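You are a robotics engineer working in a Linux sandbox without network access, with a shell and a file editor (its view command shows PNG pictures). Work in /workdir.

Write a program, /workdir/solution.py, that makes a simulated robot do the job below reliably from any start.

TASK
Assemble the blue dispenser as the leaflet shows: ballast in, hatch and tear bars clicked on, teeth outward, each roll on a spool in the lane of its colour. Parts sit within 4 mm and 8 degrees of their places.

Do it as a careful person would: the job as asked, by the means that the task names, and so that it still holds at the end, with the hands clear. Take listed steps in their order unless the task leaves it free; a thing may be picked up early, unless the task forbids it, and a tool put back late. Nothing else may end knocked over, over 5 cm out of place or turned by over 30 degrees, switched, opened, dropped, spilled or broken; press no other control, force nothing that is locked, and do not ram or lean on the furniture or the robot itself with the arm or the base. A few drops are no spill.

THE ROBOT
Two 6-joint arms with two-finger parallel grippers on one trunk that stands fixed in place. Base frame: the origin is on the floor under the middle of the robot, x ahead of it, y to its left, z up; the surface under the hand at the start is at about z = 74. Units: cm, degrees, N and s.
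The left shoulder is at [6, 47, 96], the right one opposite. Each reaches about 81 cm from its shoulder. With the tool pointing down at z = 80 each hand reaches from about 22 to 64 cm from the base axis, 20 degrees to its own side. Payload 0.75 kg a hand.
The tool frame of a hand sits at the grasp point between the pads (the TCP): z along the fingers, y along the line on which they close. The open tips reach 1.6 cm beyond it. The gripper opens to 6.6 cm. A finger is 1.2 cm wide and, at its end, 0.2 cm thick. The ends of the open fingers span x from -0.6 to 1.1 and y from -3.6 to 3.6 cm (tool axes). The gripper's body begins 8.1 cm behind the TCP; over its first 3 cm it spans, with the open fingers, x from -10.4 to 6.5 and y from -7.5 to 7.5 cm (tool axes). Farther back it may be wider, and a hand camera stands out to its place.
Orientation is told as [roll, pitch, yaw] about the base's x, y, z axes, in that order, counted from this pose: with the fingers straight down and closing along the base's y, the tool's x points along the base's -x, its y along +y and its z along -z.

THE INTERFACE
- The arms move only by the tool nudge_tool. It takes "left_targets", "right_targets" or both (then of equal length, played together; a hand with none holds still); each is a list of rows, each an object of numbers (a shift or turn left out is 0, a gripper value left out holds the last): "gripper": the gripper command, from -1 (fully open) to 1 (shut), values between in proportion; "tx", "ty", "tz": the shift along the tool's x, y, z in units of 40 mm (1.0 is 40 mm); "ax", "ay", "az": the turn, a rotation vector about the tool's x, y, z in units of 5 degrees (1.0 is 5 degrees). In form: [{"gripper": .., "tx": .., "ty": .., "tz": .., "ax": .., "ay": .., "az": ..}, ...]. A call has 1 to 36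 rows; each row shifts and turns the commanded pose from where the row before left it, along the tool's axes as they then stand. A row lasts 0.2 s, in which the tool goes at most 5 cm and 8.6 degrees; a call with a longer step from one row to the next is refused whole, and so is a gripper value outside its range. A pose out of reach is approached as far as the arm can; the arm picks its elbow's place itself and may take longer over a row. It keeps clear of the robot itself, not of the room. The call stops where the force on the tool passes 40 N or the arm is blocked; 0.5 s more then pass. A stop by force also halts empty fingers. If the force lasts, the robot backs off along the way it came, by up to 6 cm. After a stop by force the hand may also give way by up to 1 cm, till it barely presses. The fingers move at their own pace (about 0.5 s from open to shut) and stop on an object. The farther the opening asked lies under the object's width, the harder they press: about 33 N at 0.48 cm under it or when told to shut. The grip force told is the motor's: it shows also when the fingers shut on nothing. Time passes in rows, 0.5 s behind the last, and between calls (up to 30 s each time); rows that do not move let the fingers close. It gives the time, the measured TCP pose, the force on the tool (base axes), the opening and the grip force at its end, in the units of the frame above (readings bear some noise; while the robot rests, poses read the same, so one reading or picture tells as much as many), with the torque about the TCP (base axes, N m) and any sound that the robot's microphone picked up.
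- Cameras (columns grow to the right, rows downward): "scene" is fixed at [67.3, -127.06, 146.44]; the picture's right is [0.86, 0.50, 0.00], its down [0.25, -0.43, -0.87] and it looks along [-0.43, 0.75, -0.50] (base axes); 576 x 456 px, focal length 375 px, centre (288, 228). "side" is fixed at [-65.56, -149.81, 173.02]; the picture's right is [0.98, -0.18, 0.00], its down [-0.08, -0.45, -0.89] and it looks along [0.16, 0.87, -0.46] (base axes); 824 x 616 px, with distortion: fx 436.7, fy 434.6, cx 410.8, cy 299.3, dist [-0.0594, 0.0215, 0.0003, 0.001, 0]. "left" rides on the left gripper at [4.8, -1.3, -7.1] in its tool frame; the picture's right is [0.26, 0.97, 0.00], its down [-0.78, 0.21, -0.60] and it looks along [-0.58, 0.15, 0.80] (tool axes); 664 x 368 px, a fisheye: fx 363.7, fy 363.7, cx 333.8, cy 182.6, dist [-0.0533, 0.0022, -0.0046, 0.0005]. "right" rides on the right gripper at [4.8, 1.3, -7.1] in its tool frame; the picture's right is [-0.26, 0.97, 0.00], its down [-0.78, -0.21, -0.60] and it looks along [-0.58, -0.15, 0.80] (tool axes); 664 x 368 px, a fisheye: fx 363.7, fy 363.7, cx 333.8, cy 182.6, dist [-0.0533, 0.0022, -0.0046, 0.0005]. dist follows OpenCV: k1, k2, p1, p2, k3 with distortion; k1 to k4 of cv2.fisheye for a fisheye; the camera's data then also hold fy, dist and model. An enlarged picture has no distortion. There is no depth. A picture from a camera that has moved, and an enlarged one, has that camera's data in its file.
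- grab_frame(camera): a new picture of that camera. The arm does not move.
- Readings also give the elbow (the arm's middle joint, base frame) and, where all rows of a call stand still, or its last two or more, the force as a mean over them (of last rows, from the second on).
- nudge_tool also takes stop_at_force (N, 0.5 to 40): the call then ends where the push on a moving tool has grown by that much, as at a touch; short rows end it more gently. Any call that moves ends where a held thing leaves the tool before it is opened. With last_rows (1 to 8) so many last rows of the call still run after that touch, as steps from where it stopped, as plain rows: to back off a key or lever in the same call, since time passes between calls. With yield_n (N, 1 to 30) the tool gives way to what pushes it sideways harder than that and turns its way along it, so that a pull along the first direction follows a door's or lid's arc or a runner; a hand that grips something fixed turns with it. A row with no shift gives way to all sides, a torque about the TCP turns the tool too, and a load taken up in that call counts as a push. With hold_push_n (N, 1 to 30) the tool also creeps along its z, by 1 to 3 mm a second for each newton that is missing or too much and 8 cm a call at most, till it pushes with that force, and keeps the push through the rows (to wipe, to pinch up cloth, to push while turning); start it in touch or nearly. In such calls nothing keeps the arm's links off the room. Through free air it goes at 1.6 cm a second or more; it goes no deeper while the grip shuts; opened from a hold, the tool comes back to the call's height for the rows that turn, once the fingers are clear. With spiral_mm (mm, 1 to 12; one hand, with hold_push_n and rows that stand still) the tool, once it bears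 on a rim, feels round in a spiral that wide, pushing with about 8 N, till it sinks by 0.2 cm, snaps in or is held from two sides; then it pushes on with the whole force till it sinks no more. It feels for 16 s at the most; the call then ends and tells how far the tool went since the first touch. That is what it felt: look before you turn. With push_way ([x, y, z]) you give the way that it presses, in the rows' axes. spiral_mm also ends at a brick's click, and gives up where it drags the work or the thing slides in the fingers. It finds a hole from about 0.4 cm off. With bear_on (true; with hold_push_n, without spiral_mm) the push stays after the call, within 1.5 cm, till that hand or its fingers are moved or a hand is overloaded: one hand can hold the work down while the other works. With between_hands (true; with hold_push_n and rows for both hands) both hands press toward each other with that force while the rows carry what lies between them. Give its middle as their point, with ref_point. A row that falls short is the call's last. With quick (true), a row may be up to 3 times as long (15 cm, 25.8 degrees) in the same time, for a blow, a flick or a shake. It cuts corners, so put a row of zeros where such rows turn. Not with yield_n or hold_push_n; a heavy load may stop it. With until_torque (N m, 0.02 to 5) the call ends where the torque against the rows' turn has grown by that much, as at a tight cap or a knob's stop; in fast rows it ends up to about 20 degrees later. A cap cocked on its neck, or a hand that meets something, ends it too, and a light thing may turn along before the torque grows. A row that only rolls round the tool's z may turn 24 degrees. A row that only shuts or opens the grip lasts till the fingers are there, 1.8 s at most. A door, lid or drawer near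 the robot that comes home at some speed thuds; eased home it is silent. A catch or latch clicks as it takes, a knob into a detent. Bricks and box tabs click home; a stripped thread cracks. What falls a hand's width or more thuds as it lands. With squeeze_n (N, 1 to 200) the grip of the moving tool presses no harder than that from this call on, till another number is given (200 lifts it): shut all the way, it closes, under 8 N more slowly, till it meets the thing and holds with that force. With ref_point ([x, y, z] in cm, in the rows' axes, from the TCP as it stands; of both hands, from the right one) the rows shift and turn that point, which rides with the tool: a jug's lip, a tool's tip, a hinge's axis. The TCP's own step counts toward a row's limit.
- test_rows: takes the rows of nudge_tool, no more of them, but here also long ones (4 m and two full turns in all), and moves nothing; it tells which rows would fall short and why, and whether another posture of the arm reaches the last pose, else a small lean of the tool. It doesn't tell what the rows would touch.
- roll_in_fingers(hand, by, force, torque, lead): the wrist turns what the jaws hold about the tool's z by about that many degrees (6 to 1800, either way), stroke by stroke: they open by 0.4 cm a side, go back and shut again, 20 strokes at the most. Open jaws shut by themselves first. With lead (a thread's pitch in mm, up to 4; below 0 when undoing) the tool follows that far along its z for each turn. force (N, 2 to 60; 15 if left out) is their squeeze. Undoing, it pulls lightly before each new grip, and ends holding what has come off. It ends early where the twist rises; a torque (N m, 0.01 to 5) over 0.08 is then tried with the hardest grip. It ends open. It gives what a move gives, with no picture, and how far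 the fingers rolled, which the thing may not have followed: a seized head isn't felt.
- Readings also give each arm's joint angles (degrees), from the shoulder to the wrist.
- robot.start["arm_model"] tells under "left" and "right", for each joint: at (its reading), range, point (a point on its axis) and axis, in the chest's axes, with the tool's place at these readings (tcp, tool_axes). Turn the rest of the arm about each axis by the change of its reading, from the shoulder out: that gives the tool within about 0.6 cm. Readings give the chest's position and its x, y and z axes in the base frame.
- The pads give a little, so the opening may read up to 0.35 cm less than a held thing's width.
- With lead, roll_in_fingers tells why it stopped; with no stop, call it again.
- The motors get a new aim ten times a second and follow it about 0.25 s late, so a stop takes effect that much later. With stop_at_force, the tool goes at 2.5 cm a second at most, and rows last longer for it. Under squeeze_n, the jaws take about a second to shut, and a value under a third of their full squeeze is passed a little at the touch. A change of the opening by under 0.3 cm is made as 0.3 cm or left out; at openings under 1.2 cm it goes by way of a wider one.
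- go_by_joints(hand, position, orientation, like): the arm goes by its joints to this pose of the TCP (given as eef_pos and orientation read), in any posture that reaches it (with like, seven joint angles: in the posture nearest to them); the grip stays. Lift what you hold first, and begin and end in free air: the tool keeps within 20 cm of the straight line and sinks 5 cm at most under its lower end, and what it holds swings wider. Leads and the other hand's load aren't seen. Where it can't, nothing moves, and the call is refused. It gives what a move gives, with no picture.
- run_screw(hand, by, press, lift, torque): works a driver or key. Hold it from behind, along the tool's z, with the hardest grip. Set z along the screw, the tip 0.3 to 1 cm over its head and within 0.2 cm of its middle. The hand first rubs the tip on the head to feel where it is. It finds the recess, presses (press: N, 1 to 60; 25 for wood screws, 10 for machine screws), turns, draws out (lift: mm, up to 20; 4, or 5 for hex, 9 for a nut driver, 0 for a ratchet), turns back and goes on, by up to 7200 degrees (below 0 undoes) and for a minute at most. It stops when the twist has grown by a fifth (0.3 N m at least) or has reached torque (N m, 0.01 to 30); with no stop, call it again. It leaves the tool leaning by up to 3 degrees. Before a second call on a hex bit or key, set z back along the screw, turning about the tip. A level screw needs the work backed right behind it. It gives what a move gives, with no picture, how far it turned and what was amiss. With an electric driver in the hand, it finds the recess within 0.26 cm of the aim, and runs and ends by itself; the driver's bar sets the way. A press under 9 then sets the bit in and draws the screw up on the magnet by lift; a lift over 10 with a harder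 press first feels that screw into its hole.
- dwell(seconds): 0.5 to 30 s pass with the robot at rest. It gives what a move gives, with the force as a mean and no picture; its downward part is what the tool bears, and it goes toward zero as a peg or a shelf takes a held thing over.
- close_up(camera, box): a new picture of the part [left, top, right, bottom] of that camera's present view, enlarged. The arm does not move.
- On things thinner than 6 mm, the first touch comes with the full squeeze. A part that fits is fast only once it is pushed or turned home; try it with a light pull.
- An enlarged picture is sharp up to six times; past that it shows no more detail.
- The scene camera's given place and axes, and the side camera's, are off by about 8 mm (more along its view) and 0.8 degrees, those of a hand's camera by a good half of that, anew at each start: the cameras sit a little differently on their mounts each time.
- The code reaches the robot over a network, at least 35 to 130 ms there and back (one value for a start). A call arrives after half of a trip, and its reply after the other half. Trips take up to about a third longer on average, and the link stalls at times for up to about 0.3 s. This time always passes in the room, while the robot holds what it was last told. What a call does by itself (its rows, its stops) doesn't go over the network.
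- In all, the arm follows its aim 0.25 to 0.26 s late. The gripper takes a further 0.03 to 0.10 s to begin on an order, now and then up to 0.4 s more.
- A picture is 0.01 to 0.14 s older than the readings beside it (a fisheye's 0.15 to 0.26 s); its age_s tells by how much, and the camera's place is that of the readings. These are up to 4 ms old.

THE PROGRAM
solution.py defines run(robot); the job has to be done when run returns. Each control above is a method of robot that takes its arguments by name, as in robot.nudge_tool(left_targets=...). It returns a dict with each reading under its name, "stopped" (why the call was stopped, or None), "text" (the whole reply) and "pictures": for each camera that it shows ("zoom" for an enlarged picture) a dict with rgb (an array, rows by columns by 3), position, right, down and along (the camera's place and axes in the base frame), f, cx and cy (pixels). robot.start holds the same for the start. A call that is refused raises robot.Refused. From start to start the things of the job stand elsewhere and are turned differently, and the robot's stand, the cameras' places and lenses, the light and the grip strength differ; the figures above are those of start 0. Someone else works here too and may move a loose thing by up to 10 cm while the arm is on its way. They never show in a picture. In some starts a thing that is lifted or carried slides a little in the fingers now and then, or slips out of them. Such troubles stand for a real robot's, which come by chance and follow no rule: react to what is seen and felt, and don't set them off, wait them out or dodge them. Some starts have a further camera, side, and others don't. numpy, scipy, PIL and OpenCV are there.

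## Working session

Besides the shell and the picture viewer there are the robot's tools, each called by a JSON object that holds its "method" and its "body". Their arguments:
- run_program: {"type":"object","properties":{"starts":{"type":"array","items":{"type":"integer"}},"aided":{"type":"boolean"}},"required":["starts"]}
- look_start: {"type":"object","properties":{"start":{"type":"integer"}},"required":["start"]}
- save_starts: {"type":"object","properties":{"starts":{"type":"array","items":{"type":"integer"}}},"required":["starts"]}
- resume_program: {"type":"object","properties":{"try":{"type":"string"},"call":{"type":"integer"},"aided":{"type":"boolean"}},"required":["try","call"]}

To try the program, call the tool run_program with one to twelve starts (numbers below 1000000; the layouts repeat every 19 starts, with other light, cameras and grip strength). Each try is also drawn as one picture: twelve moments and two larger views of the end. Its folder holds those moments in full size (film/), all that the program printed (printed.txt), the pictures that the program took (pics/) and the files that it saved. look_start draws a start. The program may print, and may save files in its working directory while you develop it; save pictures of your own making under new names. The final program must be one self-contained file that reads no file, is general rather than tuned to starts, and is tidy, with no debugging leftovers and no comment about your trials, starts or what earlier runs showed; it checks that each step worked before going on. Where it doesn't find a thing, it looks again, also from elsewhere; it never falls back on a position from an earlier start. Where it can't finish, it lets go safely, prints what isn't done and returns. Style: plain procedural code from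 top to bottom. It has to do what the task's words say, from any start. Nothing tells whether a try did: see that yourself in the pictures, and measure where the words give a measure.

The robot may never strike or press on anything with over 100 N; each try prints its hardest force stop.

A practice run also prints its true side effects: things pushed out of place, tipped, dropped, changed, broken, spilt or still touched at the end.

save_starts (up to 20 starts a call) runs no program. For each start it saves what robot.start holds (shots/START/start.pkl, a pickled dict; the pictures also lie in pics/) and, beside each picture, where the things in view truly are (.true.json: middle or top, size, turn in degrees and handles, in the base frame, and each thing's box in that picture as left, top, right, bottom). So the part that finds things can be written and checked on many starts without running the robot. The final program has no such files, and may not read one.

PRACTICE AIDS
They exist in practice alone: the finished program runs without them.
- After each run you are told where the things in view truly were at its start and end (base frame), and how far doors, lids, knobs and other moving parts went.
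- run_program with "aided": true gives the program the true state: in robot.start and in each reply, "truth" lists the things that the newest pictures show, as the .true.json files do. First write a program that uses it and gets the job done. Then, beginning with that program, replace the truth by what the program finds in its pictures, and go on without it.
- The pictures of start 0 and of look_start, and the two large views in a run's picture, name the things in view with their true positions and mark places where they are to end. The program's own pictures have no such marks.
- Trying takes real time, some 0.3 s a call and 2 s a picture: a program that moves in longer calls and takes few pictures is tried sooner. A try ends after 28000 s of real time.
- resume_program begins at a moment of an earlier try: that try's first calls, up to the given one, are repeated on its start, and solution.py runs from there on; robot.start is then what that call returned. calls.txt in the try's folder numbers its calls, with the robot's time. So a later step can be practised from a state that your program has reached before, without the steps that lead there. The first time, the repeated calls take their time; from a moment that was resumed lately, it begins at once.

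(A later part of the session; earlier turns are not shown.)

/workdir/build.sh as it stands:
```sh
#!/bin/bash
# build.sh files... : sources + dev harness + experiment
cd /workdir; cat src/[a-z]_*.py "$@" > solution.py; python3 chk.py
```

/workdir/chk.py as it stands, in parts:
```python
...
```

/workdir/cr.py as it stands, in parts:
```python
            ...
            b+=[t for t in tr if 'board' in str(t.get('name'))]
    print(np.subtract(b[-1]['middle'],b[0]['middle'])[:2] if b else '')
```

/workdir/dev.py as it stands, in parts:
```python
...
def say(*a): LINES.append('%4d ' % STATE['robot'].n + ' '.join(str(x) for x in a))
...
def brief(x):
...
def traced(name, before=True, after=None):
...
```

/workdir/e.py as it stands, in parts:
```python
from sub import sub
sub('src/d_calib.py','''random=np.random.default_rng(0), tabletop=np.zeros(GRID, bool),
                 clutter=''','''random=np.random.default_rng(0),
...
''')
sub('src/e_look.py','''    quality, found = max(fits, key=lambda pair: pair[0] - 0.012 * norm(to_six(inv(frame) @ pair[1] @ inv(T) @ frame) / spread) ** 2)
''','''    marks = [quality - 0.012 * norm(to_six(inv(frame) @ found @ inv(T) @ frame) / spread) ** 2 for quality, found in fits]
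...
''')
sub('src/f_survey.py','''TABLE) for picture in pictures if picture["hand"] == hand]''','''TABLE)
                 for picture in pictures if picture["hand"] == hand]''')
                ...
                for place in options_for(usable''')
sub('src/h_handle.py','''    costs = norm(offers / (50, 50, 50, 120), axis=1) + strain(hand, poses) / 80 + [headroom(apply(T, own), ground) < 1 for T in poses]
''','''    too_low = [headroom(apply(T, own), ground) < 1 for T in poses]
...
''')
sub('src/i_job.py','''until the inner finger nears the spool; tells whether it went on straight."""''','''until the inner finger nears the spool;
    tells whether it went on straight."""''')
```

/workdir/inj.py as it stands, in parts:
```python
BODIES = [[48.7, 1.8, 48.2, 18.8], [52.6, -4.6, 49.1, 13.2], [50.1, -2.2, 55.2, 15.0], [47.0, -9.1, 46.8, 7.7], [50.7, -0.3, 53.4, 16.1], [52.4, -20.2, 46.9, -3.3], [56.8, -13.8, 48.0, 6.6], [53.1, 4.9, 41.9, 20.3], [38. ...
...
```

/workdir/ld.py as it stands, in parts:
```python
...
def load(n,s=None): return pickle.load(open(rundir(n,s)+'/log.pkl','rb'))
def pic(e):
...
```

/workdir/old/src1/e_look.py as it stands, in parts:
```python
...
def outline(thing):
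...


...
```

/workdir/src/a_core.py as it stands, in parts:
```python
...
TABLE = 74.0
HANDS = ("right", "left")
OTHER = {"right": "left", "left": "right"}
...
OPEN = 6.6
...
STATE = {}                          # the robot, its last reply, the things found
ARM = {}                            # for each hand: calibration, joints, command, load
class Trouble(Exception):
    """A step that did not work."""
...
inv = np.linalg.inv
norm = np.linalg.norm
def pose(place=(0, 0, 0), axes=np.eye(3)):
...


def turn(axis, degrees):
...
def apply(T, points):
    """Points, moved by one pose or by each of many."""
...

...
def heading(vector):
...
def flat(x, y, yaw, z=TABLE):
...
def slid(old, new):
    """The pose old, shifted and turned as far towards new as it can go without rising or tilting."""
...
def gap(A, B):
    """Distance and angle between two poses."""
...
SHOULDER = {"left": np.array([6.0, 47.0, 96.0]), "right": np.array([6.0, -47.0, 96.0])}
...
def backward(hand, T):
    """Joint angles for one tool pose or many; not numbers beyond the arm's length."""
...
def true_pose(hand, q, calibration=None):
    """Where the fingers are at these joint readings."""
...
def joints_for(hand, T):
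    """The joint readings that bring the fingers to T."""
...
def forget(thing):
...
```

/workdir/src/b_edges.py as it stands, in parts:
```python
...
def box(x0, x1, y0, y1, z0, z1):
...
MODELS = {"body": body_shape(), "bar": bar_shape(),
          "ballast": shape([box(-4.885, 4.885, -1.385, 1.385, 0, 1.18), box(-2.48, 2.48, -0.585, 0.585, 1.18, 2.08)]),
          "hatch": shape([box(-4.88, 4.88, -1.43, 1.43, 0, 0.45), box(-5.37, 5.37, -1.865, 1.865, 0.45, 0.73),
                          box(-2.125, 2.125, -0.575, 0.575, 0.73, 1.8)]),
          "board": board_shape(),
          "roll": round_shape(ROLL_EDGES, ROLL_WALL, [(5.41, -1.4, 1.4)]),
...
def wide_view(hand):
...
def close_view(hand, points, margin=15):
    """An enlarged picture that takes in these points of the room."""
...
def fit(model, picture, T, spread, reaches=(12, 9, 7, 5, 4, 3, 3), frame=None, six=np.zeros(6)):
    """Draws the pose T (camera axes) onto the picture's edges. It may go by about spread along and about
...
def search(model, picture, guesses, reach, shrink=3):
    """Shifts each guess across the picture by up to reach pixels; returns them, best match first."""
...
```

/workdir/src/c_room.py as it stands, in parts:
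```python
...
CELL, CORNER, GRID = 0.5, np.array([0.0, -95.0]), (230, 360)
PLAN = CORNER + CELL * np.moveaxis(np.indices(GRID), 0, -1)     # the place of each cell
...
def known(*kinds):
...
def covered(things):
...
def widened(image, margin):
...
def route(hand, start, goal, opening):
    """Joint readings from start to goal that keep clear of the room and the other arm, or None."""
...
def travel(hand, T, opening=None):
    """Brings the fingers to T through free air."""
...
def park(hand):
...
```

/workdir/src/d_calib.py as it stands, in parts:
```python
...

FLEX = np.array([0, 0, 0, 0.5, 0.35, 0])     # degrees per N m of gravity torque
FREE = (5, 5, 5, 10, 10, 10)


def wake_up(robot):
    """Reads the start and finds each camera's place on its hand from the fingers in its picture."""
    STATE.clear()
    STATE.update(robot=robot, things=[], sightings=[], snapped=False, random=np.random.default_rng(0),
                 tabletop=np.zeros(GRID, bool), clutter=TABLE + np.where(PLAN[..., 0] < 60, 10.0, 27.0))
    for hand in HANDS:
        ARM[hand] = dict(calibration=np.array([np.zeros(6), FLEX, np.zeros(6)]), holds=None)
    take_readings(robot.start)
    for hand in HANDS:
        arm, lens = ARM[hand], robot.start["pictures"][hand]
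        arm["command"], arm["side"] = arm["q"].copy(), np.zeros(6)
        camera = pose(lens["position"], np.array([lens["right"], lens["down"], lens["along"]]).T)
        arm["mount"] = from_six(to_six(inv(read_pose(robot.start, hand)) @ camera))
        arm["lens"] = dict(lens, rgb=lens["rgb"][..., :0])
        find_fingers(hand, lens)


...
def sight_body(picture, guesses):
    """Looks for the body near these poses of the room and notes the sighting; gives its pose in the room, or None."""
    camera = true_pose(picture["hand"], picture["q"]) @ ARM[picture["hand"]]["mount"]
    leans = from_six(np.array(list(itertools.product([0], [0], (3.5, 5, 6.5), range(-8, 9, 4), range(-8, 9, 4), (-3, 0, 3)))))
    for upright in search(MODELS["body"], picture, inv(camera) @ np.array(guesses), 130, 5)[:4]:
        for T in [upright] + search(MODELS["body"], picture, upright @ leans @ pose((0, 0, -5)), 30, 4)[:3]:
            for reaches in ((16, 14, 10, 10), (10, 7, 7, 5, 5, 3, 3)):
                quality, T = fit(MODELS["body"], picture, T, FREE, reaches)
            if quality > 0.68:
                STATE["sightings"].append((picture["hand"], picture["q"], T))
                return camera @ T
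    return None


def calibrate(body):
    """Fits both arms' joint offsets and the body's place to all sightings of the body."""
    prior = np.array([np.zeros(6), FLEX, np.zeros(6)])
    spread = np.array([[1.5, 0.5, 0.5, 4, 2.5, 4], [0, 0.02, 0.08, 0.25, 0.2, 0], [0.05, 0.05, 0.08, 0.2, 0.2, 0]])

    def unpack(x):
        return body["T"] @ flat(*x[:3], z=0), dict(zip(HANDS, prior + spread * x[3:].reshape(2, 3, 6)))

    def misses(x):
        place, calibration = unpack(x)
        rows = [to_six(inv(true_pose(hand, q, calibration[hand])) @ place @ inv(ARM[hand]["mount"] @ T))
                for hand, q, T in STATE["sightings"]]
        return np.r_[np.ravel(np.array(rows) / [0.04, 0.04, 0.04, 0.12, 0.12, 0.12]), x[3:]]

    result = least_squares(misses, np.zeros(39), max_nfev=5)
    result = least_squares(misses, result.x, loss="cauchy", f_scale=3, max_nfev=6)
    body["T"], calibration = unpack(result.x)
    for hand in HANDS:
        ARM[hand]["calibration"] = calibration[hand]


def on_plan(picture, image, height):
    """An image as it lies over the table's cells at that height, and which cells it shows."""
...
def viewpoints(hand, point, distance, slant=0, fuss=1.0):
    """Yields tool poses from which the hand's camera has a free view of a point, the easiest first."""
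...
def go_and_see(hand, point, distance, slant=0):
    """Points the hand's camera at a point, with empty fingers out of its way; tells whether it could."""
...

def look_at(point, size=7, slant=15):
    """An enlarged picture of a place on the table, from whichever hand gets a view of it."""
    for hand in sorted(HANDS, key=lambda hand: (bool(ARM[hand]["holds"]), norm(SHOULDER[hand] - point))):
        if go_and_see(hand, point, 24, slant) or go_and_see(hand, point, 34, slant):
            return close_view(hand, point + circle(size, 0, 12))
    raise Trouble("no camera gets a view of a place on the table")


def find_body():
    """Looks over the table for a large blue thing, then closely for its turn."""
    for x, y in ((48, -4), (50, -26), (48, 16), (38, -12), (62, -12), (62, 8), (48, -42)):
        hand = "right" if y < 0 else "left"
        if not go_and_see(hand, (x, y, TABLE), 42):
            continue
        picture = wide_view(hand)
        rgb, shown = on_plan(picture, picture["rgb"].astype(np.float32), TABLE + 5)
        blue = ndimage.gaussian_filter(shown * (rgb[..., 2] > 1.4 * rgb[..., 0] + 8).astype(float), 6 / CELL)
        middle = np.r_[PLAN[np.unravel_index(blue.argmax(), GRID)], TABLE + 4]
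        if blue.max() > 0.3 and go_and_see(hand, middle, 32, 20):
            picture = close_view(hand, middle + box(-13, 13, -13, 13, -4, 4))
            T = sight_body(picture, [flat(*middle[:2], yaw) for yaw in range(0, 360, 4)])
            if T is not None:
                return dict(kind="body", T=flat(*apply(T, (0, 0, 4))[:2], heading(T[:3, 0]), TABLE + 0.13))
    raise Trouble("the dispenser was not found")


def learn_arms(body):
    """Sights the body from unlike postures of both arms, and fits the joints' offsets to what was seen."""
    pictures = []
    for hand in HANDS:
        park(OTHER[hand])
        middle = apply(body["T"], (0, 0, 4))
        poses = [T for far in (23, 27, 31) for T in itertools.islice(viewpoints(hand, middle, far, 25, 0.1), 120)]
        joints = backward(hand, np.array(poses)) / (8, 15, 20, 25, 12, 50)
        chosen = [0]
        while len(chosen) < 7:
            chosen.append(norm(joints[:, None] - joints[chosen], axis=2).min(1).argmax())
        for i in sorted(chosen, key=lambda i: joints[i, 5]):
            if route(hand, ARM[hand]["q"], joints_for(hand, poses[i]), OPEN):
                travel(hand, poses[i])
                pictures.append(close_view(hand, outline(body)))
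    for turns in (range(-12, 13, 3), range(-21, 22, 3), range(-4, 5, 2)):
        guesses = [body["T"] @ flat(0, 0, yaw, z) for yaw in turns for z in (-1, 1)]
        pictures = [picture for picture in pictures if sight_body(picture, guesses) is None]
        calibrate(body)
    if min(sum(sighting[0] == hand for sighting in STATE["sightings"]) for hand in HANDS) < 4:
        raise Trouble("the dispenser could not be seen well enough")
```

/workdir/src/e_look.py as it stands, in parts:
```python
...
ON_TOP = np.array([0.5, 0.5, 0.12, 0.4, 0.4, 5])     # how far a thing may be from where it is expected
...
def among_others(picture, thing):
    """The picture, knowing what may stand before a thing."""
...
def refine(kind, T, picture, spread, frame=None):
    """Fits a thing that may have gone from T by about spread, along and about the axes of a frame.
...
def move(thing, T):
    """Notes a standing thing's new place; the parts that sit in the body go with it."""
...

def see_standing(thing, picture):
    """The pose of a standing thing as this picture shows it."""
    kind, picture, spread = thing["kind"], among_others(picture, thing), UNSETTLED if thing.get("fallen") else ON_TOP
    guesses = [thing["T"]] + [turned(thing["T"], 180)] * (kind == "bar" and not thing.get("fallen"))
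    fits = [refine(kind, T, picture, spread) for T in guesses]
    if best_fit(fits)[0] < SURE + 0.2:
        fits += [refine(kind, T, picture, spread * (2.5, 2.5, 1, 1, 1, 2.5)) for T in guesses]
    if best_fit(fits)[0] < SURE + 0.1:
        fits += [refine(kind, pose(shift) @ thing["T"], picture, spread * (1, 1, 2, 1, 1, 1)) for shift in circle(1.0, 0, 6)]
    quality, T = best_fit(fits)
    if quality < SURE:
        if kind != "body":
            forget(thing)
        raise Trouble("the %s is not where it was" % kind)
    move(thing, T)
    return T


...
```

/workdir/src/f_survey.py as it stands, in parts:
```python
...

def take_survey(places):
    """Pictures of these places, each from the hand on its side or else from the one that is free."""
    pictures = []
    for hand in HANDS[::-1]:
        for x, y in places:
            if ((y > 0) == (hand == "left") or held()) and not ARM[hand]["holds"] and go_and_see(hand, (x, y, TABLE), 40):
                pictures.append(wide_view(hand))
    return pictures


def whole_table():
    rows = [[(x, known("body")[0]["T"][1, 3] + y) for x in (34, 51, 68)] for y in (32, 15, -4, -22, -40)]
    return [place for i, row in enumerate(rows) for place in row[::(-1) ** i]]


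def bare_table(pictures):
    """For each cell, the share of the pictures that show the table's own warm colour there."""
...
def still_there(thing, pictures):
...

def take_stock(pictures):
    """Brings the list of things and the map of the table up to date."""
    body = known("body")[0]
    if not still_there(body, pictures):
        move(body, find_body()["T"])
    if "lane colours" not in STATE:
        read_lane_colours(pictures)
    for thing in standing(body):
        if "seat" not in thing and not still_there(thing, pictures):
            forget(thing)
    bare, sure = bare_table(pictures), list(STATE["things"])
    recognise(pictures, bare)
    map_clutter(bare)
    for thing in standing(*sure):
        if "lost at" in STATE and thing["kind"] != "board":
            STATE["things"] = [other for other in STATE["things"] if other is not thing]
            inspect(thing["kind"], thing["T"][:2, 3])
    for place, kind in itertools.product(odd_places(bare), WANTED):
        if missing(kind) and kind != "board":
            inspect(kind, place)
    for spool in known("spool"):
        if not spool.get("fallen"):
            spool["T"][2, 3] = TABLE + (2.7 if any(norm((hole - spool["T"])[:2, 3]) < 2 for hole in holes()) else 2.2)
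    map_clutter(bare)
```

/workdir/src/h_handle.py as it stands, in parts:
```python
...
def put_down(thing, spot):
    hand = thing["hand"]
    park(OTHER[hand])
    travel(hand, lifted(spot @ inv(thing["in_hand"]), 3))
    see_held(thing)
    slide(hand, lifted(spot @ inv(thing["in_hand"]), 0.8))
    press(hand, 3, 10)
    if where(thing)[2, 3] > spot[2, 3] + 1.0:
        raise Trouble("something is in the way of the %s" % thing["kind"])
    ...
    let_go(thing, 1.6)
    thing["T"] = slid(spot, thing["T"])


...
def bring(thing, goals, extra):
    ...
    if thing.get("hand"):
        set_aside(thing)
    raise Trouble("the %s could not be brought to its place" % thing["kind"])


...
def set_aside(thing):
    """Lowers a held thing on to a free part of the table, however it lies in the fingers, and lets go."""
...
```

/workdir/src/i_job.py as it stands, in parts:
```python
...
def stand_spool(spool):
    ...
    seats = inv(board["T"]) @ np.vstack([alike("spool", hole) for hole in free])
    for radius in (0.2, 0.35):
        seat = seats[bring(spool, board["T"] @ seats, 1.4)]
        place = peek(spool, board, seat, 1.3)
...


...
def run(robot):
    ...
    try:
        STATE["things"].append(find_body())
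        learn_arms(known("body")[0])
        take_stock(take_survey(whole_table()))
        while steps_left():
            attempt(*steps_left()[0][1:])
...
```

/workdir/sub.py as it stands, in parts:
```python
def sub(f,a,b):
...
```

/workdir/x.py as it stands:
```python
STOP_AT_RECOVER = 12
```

```bash
cd /workdir && sed -i "s/'middle'/'centre'/g" cr.py && python3 cr.py 02[5-9] 03[0-4] 2>&1 | tail -70
```

```text
025_start15 15 7 [0.04 0.06 0.06] [0.09 0.13 0.18] | [-0.4 -0.2]
025_start16 15 7 [0.04 0.06 0.09] [0.1  0.15 0.18] | [-0.6  0.4]
025_start17 15 7 [0.06 0.08 0.1 ] [0.12 0.2  0.26] | [-0.2  0. ]
025_start18 15 7 [0.03 0.05 0.06] [0.07 0.15 0.16] | [-0.2 -0.1]
025_start4 15 7 [0.04 0.07 0.09] [0.11 0.17 0.19] | [0. 0.]
025_start5 15 7 [0.09 0.11 0.16] [0.13 0.3  0.44] | [-0.5  0.7]
025_start7 15 7 [0.05 0.08 0.09] [0.11 0.18 0.24] | [ 43.9 -60.2]
026_start7 15 7 [0.09 0.11 0.12] [0.11 0.18 0.25] | [0.1 0.1]
027_start21 15 7 [0.04 0.07 0.09] [0.11 0.16 0.17] | [-1.7  0.3]
027_start22 15 7 [0.04 0.06 0.06] [0.08 0.13 0.17] | [-0.6  1.6]
027_start23 15 7 [0.04 0.07 0.09] [0.13 0.18 0.18] | [0. 0.]
027_start25 15 7 [0.03 0.06 0.08] [0.08 0.14 0.18] | [ 50.6 -53.3]
027_start26 15 7 [0.04 0.08 0.15] [0.09 0.13 0.23] | [-0.5  0. ]
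027_start27 15 7 [0.04 0.06 0.07] [0.13 0.17 0.21] | [-0.5  0.6]
027_start28 15 7 [0.04 0.07 0.11] [0.08 0.14 0.15] | [0. 0.]
027_start29 15 7 [0.03 0.08 0.11] [0.09 0.16 0.17] | [-0.6 -0.6]
027_start31 15 7 [0.06 0.1  0.1 ] [0.12 0.23 0.3 ] | [ 37.  -61.8]
027_start32 15 7 [0.05 0.12 0.12] [0.13 0.18 0.22] | [-1.8  0.2]
027_start33 15 7 [0.05 0.1  0.11] [0.12 0.19 0.21] | [-0.3 -0.1]
027_start36 15 7 [0.05 0.07 0.09] [0.13 0.18 0.23] | [ 40.4 -62.5]
030_start39 15 7 [0.04 0.05 0.06] [0.08 0.15 0.16] | [0. 0.]
030_start40 15 7 [0.06 0.09 0.11] [0.11 0.2  0.26] | [0. 0.]
030_start42 15 7 [0.04 0.06 0.06] [0.12 0.18 0.19] | [0. 0.]
030_start45 15 7 [0.05 0.08 0.09] [0.11 0.18 0.2 ] | [0. 0.]
030_start47 15 7 [0.04 0.07 0.1 ] [0.1  0.16 0.18] | [0. 0.]
030_start48 15 7 [0.04 0.05 0.08] [0.1  0.13 0.22] | [0. 0.]
030_start50 15 7 [0.07 0.08 0.09] [0.13 0.25 0.33] | [0. 0.]
030_start51 15 7 [0.2  7.09 8.01] [0.28 0.64 0.8 ] | [0. 0.]
030_start52 15 7 [0.05 0.09 0.12] [0.11 0.25 0.25] | [0. 0.]
030_start53 15 7 [0.03 0.03 0.05] [0.07 0.1  0.17] | [0. 0.]
030_start55 15 7 [0.06 0.07 0.07] [0.11 0.15 0.29] | [0. 0.]
030_start56 15 7 [0.04 0.06 0.06] [0.08 0.13 0.15] | [0. 0.]
031_start42 15 7 [0.04 0.06 0.07] [0.12 0.17 0.2 ] | [-1.1  0.5]
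031_start55 15 7 [0.07 0.08 0.08] [0.11 0.17 0.28] | [-1.3  0.2]
032_start39 15 7 [0.05 0.08 0.08] [0.1  0.18 0.21] | [ 26.5 -66.4]
032_start40 15 7 [0.05 0.09 0.12] [0.12 0.2  0.26] | [-1.2  0.6]
032_start45 15 7 [0.05 0.07 0.09] [0.11 0.17 0.22] | [0.  0.1]
032_start47 15 7 [0.03 0.08 0.11] [0.1  0.15 0.19] | [-0.4 -0.2]
032_start48 15 7 [0.04 0.06 0.08] [0.08 0.15 0.19] | [-0.2  0.5]
032_start50 15 7 [0.06 0.1  0.1 ] [0.12 0.25 0.34] | [-0.8  0.6]
032_start51 15 7 [0.05 0.09 0.1 ] [0.14 0.17 0.17] | [-1.6  0.3]
032_start52 15 7 [0.05 0.08 0.11] [0.12 0.19 0.24] | [-0.7  0.3]
032_start53 15 7 [0.03 0.04 0.05] [0.08 0.13 0.16] | [-1.   0.4]
032_start56 15 7 [0.03 0.05 0.06] [0.06 0.13 0.14] | [-0.9  0.4]
032_start57 15 7 [0.08 0.1  0.15] [0.19 0.54 0.59] | [-1.   0.5]
032_start74 15 7 [0.04 0.06 0.09] [0.1  0.16 0.16] | [-0.8  0.2]
033_start39 15 7 [0.04 0.06 0.06] [0.08 0.17 0.17] | [-0.2 -0.3]
033_start45 15 7 [0.04 0.07 0.08] [0.09 0.15 0.17] | [-0.2  0. ]
033_start58 15 7 [0.05 0.07 0.1 ] [0.14 0.19 0.2 ] | [-0.8  0.3]
033_start60 15 7 [0.05 0.08 0.09] [0.08 0.23 0.31] | [-0.8  0.2]
033_start62 15 7 [0.07 0.14 0.17] [0.15 0.36 0.51] | [-1.2  0.9]
033_start63 15 7 [0.04 0.05 0.15] [0.09 0.18 0.25] | [-0.6  0.5]
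033_start64 15 7 [0.04 0.06 0.1 ] [0.08 0.15 0.16] | [-0.4  0.2]
033_start65 15 7 [0.03 0.05 0.05] [0.08 0.14 0.14] | [-0.5  0.8]
033_start68 15 7 [0.05 0.08 0.09] [0.15 0.23 0.24] | [-0.5  0.3]
033_start72 15 7 [0.02 0.04 0.05] [0.09 0.15 0.17] | [-0.8  0.2]
033_start73 15 7 [0.04 0.06 0.07] [0.09 0.16 0.2 ] | [-0.3  0.1]
033_start93 15 7 [0.06 0.1  0.11] [0.09 0.15 0.23] | [-1.   0.6]
034_start76 15 7 [0.09 0.14 0.19] [0.22 0.38 0.39] | [-0.9  0.1]
034_start77 15 7 [0.04 0.06 0.08] [0.11 0.2  0.2 ] | [-0.5 -0.2]
034_start78 15 7 [0.05 0.06 0.08] [0.11 0.19 0.21] | [-0.9  0.4]
034_start80 15 7 [0.06 0.09 0.11] [0.13 0.22 0.23] | [-1.3  0.6]
034_start85 15 7 [0.04 0.07 0.07] [0.07 0.12 0.17] | [-0.7  0. ]
034_start86 15 7 [0.03 0.08 0.08] [0.09 0.12 0.26] | [-0.3  0.1]
034_start87 15 7 [0.05 0.11 0.12] [0.14 0.31 0.34] | [-0.4  0.7]
034_start88 15 7 [0.06 0.11 0.19] [0.12 0.3  0.34] | [-0.3  0.6]
034_start89 15 7 [0.06 0.08 0.08] [0.14 0.24 0.26] | [-0.8  0.3]
034_start90 15 7 [0.05 0.09 0.1 ] [0.13 0.2  0.31] | [-0.3  0.3]
034_start92 15 7 [0.04 0.06 0.06] [0.08 0.19 0.22] | [-0.5  0.4]
034_start94 15 7 [0.04 0.05 0.05] [0.07 0.12 0.17] | [-1.2  0.5]
```

```bash
cd /workdir && cat > bw.py <<'E'
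exec(open('/workdir/ld.py').read())
rng=np.random.default_rng(1);out={}
for d in sorted(glob.glob('runs/034_start*'))[:8]:
    L=pickle.load(open(d+'/log.pkl','rb'));arm,st,_=pickle.load(open(sorted(glob.glob(d+'/cp_*.pkl'))[0],'rb'));ARM.update(arm);STATE.update(st);B=known('body')[0]['T']
    P=[e for e in L if e['kind']=='pic']
    sel=[('cal',e) for e in P if e['tag'].startswith('learn')][::5]+[(k,[e for e in P if e['tag'].startswith('line_up '+k)][0]) for k in('ballast','hatch','bar','reel') if any(e['tag'].startswith('line_up '+k) for e in P)]
    for k,e in sel:
        p=pic(e);p['camera']=true_pose(p['hand'],p['q'])@ARM[p['hand']]['mount']
        STATE['things']=[dict(kind=kk,T=T) for kk,T,h in e['things']];b=known('body')[0]
        if k=='cal': b['T']=B
        p=among_others(p,b);q,T=refine('body',b['T'],p,ON_TOP);o=out.setdefault(k,[[],[],[]]);o[0].append(q)
        for s in(-1,1): o[1].append(refine('body',T@pose((5.61*s,0,0)),p,ON_TOP)[0])
        for i in range(5): o[2].append(refine('body',T@flat(*(turn('z',rng.uniform(0,360))@(rng.uniform(3,10),0,0))[:2],rng.normal()*3,0),p,ON_TOP)[0])
for k,o in out.items(): print(k,*['%s %s'%(n,np.percentile(v,(0,50,90,100))) for n,v in zip(('true','lane','rand'),o)])
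E
cat > bo.py <<'E'
exec(open('/workdir/ld.py').read())
for d in sorted(glob.glob('runs/03[34]_start*')):
    L=pickle.load(open(d+'/log.pkl','rb'));arm,st,_=pickle.load(open(sorted(glob.glob(d+'/cp_*.pkl'))[0],'rb'));ARM.update(arm);STATE.update(st)
    for e in L:
        if e['kind']=='pic' and e['tag'].startswith('peek spool') and e['priors'][0][0]=='board':
            p=pic(e);STATE['things']=[dict(kind=kk,T=T) for kk,T,h in e['things']];b=known('board')[0]
            i=np.argmax([x[2] for x in e['priors']]);T=slid(b['T'],e['fits'][i][1]);r=[]
            for s in(0,-1.8,-1.2,-.6,.6,1.2,1.8):
                b['T']=T@flat(.2,s,1,0)
                try: r.append((inv(T)@see_standing(b,p))[1,3])
                except Trouble: r.append(9);STATE['things'].append(b)
            print(d[5:],e['n'],'%.2f'%e['priors'][i][2],np.array(r),flush=True)
E
(python3 bw.py > o1.txt 2>&1 & python3 bo.py > o2.txt 2>&1; wait); cat o1.txt o2.txt
```

```text
cal true [0.59 0.78 0.82 0.9 ] lane [0.34 0.47 0.55 0.78] rand [0.05 0.09 0.43 0.7 ]
ballast true [0.65 0.72 0.76 0.82] lane [0.53 0.61 0.77 0.8 ] rand [0.08 0.25 0.57 0.8 ]
hatch true [0.67 0.76 0.82 0.85] lane [0.48 0.64 0.82 0.88] rand [0.11 0.22 0.37 0.88]
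bar true [0.79 0.82 0.88 0.89] lane [0.37 0.63 0.71 0.74] rand [0.   0.21 0.57 0.71]
reel true [0.78 0.89 0.91 0.92] lane [0.23 0.77 0.86 0.9 ] rand [0.   0.22 0.42 0.82]
033_start39 357 0.73 [ 0.01 -0.01  0.    0.01  0.01  0.02  0.02]
033_start39 571 0.78 [ 0.   -0.   -0.   -0.    0.    0.    0.01]
033_start45 474 0.83 [ 0.   -0.   -0.   -0.    0.    0.    2.61]
033_start45 678 0.84 [ 0.   -2.1  -0.    0.    0.01  0.89  0.  ]
033_start58 373 0.86 [ 0. -0. -0. -0.  0.  0.  0.]
033_start58 463 0.76 [-0.   -0.   -0.01 -0.    0.    1.12  1.82]
033_start63 394 0.87 [ 0.   -0.11 -0.1  -0.09  0.01  0.01  0.01]
033_start64 445 0.86 [ 0.01 -1.97 -0.93 -0.01  0.02  0.02  0.03]
033_start68 524 0.89 [ 0.04 -0.25 -0.17 -0.01  0.08  0.13  0.2 ]
033_start72 361 0.77 [ 0.01 -0.11 -0.1   0.    0.01  0.02  0.03]
033_start93 392 0.78 [-0.22 -1.77 -1.22 -0.56  0.85  0.86  1.46]
033_start93 451 0.82 [ 0.01 -0.92 -0.    0.    0.01  0.02  1.8 ]
033_start93 553 0.89 [ 0.   -0.02 -0.01 -0.    0.03  0.18  0.18]
034_start76 379 0.86 [ 0.   -2.04 -0.    0.16  0.17  0.17  1.79]
034_start77 404 0.78 [-0. -0. -0. -0.  0.  0.  0.]
034_start77 492 0.82 [ 0.   -0.01 -0.   -0.   -0.   -0.    1.65]
034_start80 411 0.80 [ 0.01  0.01 -0.    0.    0.01  0.02  0.01]
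034_start86 461 0.76 [ 0.   -0.2  -0.   -0.    0.01  0.01  1.28]
034_start87 414 0.88 [ 0.03 -0.17 -0.05 -0.    0.07  0.14  0.35]
034_start88 433 0.90 [ 0.01 -0.02 -0.01 -0.    0.02  0.05  0.02]
034_start88 503 0.81 [ 0.   -0.   -0.02 -0.01  0.01  0.02  0.03]
```

```bash
cd /workdir && python3 - <<'E'
from sub import sub
s=open('src/d_calib.py').read()
s=s[:s.index('def find_body')]+'''def find_body():
    """Looks over the table for a large blue thing, then closely for its turn; returns its pose, or None."""
    for x, y in ((48, -4), (50, -26), (48, 16), (38, -12), (62, -12), (62, 8), (48, -42)):
        hand = hands_for((x, y, TABLE))[0]
        if not go_and_see(hand, (x, y, TABLE), 42):
            continue
        picture = wide_view(hand)
        rgb, shown = on_plan(picture, picture["rgb"].astype(np.float32), TABLE + 5)
        blue = ndimage.gaussian_filter(shown * (rgb[..., 2] > 1.4 * rgb[..., 0] + 8).astype(float), 6 / CELL)
        middle = np.r_[PLAN[np.unravel_index(blue.argmax(), GRID)], TABLE + 4]
        if blue.max() > 0.3 and go_and_see(hand, middle, 32, 20):
            picture = close_view(hand, middle + box(-13, 13, -13, 13, -4, 4))
            T = sight_body(picture, [flat(*middle[:2], yaw) for yaw in range(0, 360, 4)])
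            if T is not None:
                return flat(*apply(T, (0, 0, 4))[:2], heading(T[:3, 0]), TABLE + 0.13)
    return None


def views_of(body, hand):
    """Yields pictures of the body from seven unlike postures of an arm."""
    park(OTHER[hand])
    middle = apply(body["T"], (0, 0, 4))
    poses = [T for far in (23, 27, 31) for T in itertools.islice(viewpoints(hand, middle, far, 25, 0.1), 120)]
    joints = backward(hand, np.array(poses)) / (8, 15, 20, 25, 12, 50)
    chosen = [0]
    while len(chosen) < 7:
        chosen.append(norm(joints[:, None] - joints[chosen], axis=2).min(1).argmax())
    for i in sorted(chosen, key=lambda i: joints[i, 5]):
        if route(hand, ARM[hand]["q"], joints_for(hand, poses[i]), OPEN):
            travel(hand, poses[i])
            yield close_view(hand, outline(body))


def learn_arms():
    """Finds the body, sights it with both arms, and fits the joints' offsets to what was seen.
    Begins anew where the sightings disagree, as when the body was moved between them."""
    for needed in (15, 14, 13, 12):
        STATE.update(things=[], sightings=[])
        body = dict(kind="body", T=find_body())
        if body["T"] is None:
            continue
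        STATE["things"].append(body)
        finder = STATE["sightings"][0][0]
        pictures = [*views_of(body, OTHER[finder]), *views_of(body, finder)]
        for turns in (range(-12, 13, 3), range(-21, 22, 3), range(-4, 5, 2)):
            guesses = [body["T"] @ flat(0, 0, yaw, z) for yaw in turns for z in (-1, 1)]
            pictures = [picture for picture in pictures if sight_body(picture, guesses) is None]
            calibrate(body)
        STATE["sightings"] = [(hand, q, T) for hand, q, T in STATE["sightings"]
                              if gap(body["T"], true_pose(hand, q) @ ARM[hand]["mount"] @ T)[0] < 0.4]
        if len(STATE["sightings"]) >= needed:
            return calibrate(body)
        print("Looking again, as the sightings of the dispenser disagree.")
        for arm in ARM.values():
            arm["calibration"] = NOMINAL
    raise Trouble("the dispenser could not be seen well enough")
'''
open('src/d_calib.py','w').write(s)
f='src/d_calib.py'
sub(f,'''FLEX = np.array([0, 0, 0, 0.5, 0.35, 0])     # degrees per N m of gravity torque
''','''FLEX = np.array([0, 0, 0, 0.5, 0.35, 0])                 # degrees per N m of gravity torque
NOMINAL = np.array([np.zeros(6), FLEX, np.zeros(6)])     # the joints' offsets, their flex, the shift and turn of the flange
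''')
sub(f,'dict(calibration=np.array([np.zeros(6), FLEX, np.zeros(6)]), holds=None)','dict(calibration=NOMINAL, holds=None)')
sub(f,'''    prior = np.array([np.zeros(6), FLEX, np.zeros(6)])
''','')
sub(f,'prior + spread * x','NOMINAL + spread * x')
sub(f,'''    for upright in search(MODELS["body"], picture, inv(camera) @ np.array(guesses), 130, 5)[:4]:
        for T in [upright] + search(MODELS["body"], picture, upright @ leans @ pose((0, 0, -5)), 30, 4)[:3]:
            for reaches in ((16, 14, 10, 10), (10, 7, 7, 5, 5, 3, 3)):
                quality, T = fit(MODELS["body"], picture, T, FREE, reaches)
''','''    parts = [own @ inv(part["seat"]) for part in STATE["things"] if "seat" in part for own in MODELS[part["kind"]]["planes"]]
    model = dict(MODELS["body"], planes=MODELS["body"]["planes"] + parts)
    for upright in search(model, picture, inv(camera) @ np.array(guesses), 130, 5)[:4]:
        for T in [upright] + search(model, picture, upright @ leans @ pose((0, 0, -5)), 30, 4)[:3]:
            for reaches in ((16, 14, 10, 10), (10, 7, 7, 5, 5, 3, 3)):
                quality, T = fit(model, picture, T, FREE, reaches)
''')
sub(f,'''def look_at(point, size=7, slant=15):
    """An enlarged picture of a place on the table, from whichever hand gets a view of it."""
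    for hand in sorted(HANDS, key=lambda hand: (bool(ARM[hand]["holds"]), norm(SHOULDER[hand] - point))):
''','''def hands_for(point):
    """The hands in the order in which they should look at a point: an empty one first, then the nearer."""
    return sorted(HANDS, key=lambda hand: (bool(ARM[hand]["holds"]), norm(SHOULDER[hand] - point)))


def look_at(point, size=7, slant=15):
    """An enlarged picture of a place on the table, from whichever hand gets a view of it."""
    for hand in hands_for(point):
''')
f='src/e_look.py'
sub(f,'''def see_standing(thing, picture):
    """The pose of a standing thing as this picture shows it."""
''','''def see_standing(thing, picture, shifts=()):
    """The pose of a standing thing as this picture shows it; it may also have gone by one of these shifts, in its own axes."""
''')
sub(f,'''    fits = [refine(kind, T, picture, spread) for T in guesses]
''','''    fits = [refine(kind, T, picture, spread) for T in guesses + [thing["T"] @ pose(shift) for shift in shifts]]
''')
sub(f,'''        if kind != "body":
            forget(thing)
''','''        if kind == "body":     # it may now stand anywhere near
            STATE["clutter"] = np.maximum(STATE["clutter"], TABLE + 12.5 * widened(covered([thing]), 10))
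        else:
            forget(thing)
''')
f='src/f_survey.py'
sub(f,'''def take_survey(places):
    """Pictures of these places, each from the hand on its side or else from the one that is free."""
    pictures = []
    for hand in HANDS[::-1]:
        for x, y in places:
''','''def take_survey(body):
    """Pictures of the whole table round the body, each from the hand on its side or else from the one that is free."""
    rows = [[(x, body["T"][1, 3] + y) for x in (34, 51, 68)] for y in (32, 15, -4, -22, -40)]
    places, pictures = [place for i, row in enumerate(rows) for place in row[::(-1) ** i]], []
    for hand in HANDS[::-1]:
        for x, y in places:
''')
sub(f,'''def whole_table():
    rows = [[(x, known("body")[0]["T"][1, 3] + y) for x in (34, 51, 68)] for y in (32, 15, -4, -22, -40)]
    return [place for i, row in enumerate(rows) for place in row[::(-1) ** i]]


''','')
sub(f,'''def take_stock(pictures):
    """Brings the list of things and the map of the table up to date."""
    body = known("body")[0]
    if not still_there(body, pictures):
        move(body, find_body()["T"])
''','''def take_stock():
    """Looks over the table, once more if the body has been moved, and brings the list of things and the map up to date."""
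    body = known("body")[0]
    for _ in range(3):
        pictures, T = take_survey(body), find_body()
        if T is None or np.all(np.array(gap(T, body["T"])) < (1, 4)):
            break
        move(body, T)
''')
f='src/i_job.py'
sub(f,'''            set_aside(thing)
    take_stock(take_survey(whole_table()))
''','''            set_aside(thing)
    take_stock()
''')
sub(f,'''        STATE["things"].append(find_body())
        learn_arms(known("body")[0])
        take_stock(take_survey(whole_table()))
''','''        learn_arms()
        take_stock()
''')
sub(f,'''    for radius in (0.2, 0.35):
''','''    see_standing(board, look_at(free[0][:3, 3], 10), [(0, along, 0) for along in (-2, -1, 1, 2)])
    for radius in (0.2, 0.35):
''')
sub('src/h_handle.py','''    thing["T"] = slid(spot, thing["T"])
''','''    thing.update(T=slid(spot, thing["T"]), fallen=thing["kind"] == "spool")     # a spool may lean over on its stub
''')
E
sed -n 108,125p dev.py; grep -n "fallen" src/*.py; cat inj.py | head -60; cat mkcp.py
```

```text
    arm, state, n = pickle.loads(zlib.decompress(base64.b64decode(CP)))
    ARM.update(arm); STATE.update(snapped=False, tabletop=np.zeros(GRID, bool)); STATE.update(state); STATE['robot'] = Spy(robot); STATE['robot'].n = n; take_readings(robot.start)
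_run = run
def run(robot):
    try:
        if 'CP' in globals():
            restore(robot)
            if 'experiment' in globals(): return experiment()
            if len(STATE['things']) == 1: take_stock(take_survey(whole_table()))
            for _ in range(globals().get('COUNT', 8)):
                if steps_left(): attempt(*steps_left()[0][1:])
        else: _run(Spy(robot))
    except Exception:
        tb = traceback.format_exc(); say(tb); print(*[l for l in tb.split('\n') if 'File' in l][-2:], tb.split('\n')[-2])
    finally:
        say('END real %.0f cpu %.0f' % (time.time() - T0, time.process_time()), SPENT); savelog(); print('seated', sum('seat' in t for t in STATE['things']), 'calls', STATE['robot'].n, 'real %.0f' % (time.time() - T0))
src/e_look.py:46:    thing["T"] = T if thing.get("fallen") else slid(thing["T"], T)
src/e_look.py:54:    kind, picture, spread = thing["kind"], among_others(picture, thing), UNSETTLED if thing.get("fallen") else ON_TOP
src/e_look.py:55:    guesses = [thing["T"]] + [turned(thing["T"], 180)] * (kind == "bar" and not thing.get("fallen"))
src/f_survey.py:162:    """Poses in which a thing that has fallen may lie on a level or on something low: for each lean, every turn."""
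src/f_survey.py:219:        fallen = gap(rest, T)[0] > 0.4 or tipped(T) > 5
src/f_survey.py:220:        add(dict(kind=kind, T=T if fallen else rest, fallen=fallen, tumbled=True), pictures)
src/f_survey.py:237:    return not (spool.get("hand") or spool.get("fallen")) and spool["T"][2, 3] > TABLE + 2.5
src/f_survey.py:271:        if not spool.get("fallen"):
src/g_plan.py:61:    """Grasps, some of them askew, that only serve to fetch a thing that has fallen over or lies in a tight place."""
src/h_handle.py:21:    thing.update(hand=hand, hold=hold, in_hand=inv(tool(hand)) @ T, width=min(width, hold["width"]), fallen=False)
src/h_handle.py:60:    thing.update(T=slid(spot, thing["T"]), fallen=thing["kind"] == "spool")     # a spool may lean over on its stub
src/h_handle.py:312:        thing["fallen"] = True
src/i_job.py:29:        thing["fallen"] = True
src/i_job.py:106:        roll.update(T=T, fallen=True)
src/i_job.py:110:            roll.update(kind="reel", T=spool["T"], fallen=False)
BODIES = [[48.7, 1.8, 48.2, 18.8], [52.6, -4.6, 49.1, 13.2], [50.1, -2.2, 55.2, 15.0], [47.0, -9.1, 46.8, 7.7], [50.7, -0.3, 53.4, 16.1], [52.4, -20.2, 46.9, -3.3], [56.8, -13.8, 48.0, 6.6], [53.1, 4.9, 41.9, 20.3], [38.7, -7.8, 44.7, 9.0], [42.9, -0.1, 38.9, 15.1], [53.5, 0.6, 42.9, 19.2], [42.4, -6.0, 48.5, 10.0], [49.9, -14.9, 47.9, 5.0], [47.5, -0.7, 51.7, 16.7], [52.4, 7.1, 47.8, 25.2], [42.1, -10.0, 49.2, 6.3], [42.3, -4.4, 47.6, 11.1], [44.4, -8.2, 44.3, 14.2], [41.9, 2.3, 46.4, 19.5]]

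# drops on purpose, to practise the recovery: (kind, parts seated so far, phase)
def layout():
    if 'layout' not in STATE: STATE['layout'] = int(norm(np.array(BODIES) - np.r_[known('body')[0]['T'][:2, 3], known('board')[0]['T'][:2, 3]], axis=1).argmin())
    return STATE['layout']
def due(hand, phase):
    t = ARM[hand]['holds']
    if not t: return False
    key = (t['kind'], sum('seat' in x for x in STATE['things']), phase)
    if key in DROPS.get(layout(), ()) and key not in STATE.setdefault('dropped', []):
        STATE['dropped'].append(key); return True
def drop(hand):
    say('DROP', STATE['dropped'][-1], where(ARM[hand]['holds'])[:3, 3]); _grip(hand, min(OPEN, ARM[hand]['opening'] + 0.9)); _grip(hand, 0); say('DROP FAILED')
_slide = slide
def slide(hand, T, *a, **k):
    r = _slide(hand, T, *a, **k)
    if due(hand, {'take': 'lift', 'line_up': 'over', 'over_spool': 'over', 'stand_spool': 'over'}.get(TAG[-1].split(' ')[0])): drop(hand)
    return r
_follow = follow
def follow(hand, path, *a, **k):
    if len(path) > 5 and TAG[-1].split(' ')[0] in ('line_up', 'peek', 'pass_over', 'put_down') and due(hand, 'carry' if TAG[-1] != 'line_up reel' else 'late'):
        _follow(hand, path[:len(path) // 3], *a, **k); drop(hand)
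    return _follow(hand, path, *a, **k)

import sys,glob,zlib,base64
f=glob.glob(f'runs/{int(sys.argv[1]):03d}_start{sys.argv[3] if len(sys.argv)>3 else "*"}/cp_{int(sys.argv[2]):04d}.pkl')[0]
open('cp.py','w').write('\nCP = %r\n'%base64.b64encode(zlib.compress(open(f,'rb').read())))
```

```bash
cd /workdir && sed -i "s/take_stock(take_survey(whole_table()))/take_stock()/" dev.py && head -1 inj.py > x.py && cat >> x.py <<'E'
STOP_AT_RECOVER = 6
WRONG = {10: ('ballast', 0, (6, -4)), 12: ('bar', 3, (-5, -5)), 13: ('reel', 7, (2, -7)), 15: ('survey', 0, (5, -4))}
def falsify(kind):
    b = known('body')[0]
    STATE.setdefault('layout', int(norm(np.array(BODIES)[:, :2] - b['T'][:2, 3], axis=1).argmin()))
    w = WRONG.get(STATE['layout'])
    if w and not STATE.get('falsified') and w[:2] == (kind, sum('seat' in t for t in STATE['things'])):
        STATE['falsified'] = True; move(b, pose((*w[2], 0)) @ b['T']); say('FALSIFIED')
_line_up = line_up
def line_up(thing, *a): falsify(thing['kind']); return _line_up(thing, *a)
_take_stock = take_stock
def take_stock(): falsify('survey'); return _take_stock()
traced('find_body', False, lambda r: brief(r) + ' ' + (str(np.array(gap(r, known('body')[0]['T']))) if r is not None and known('body') else ''))
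E
./build.sh dev.py x.py
```

```text
unused: ['STOP_AT_RECOVER']
```

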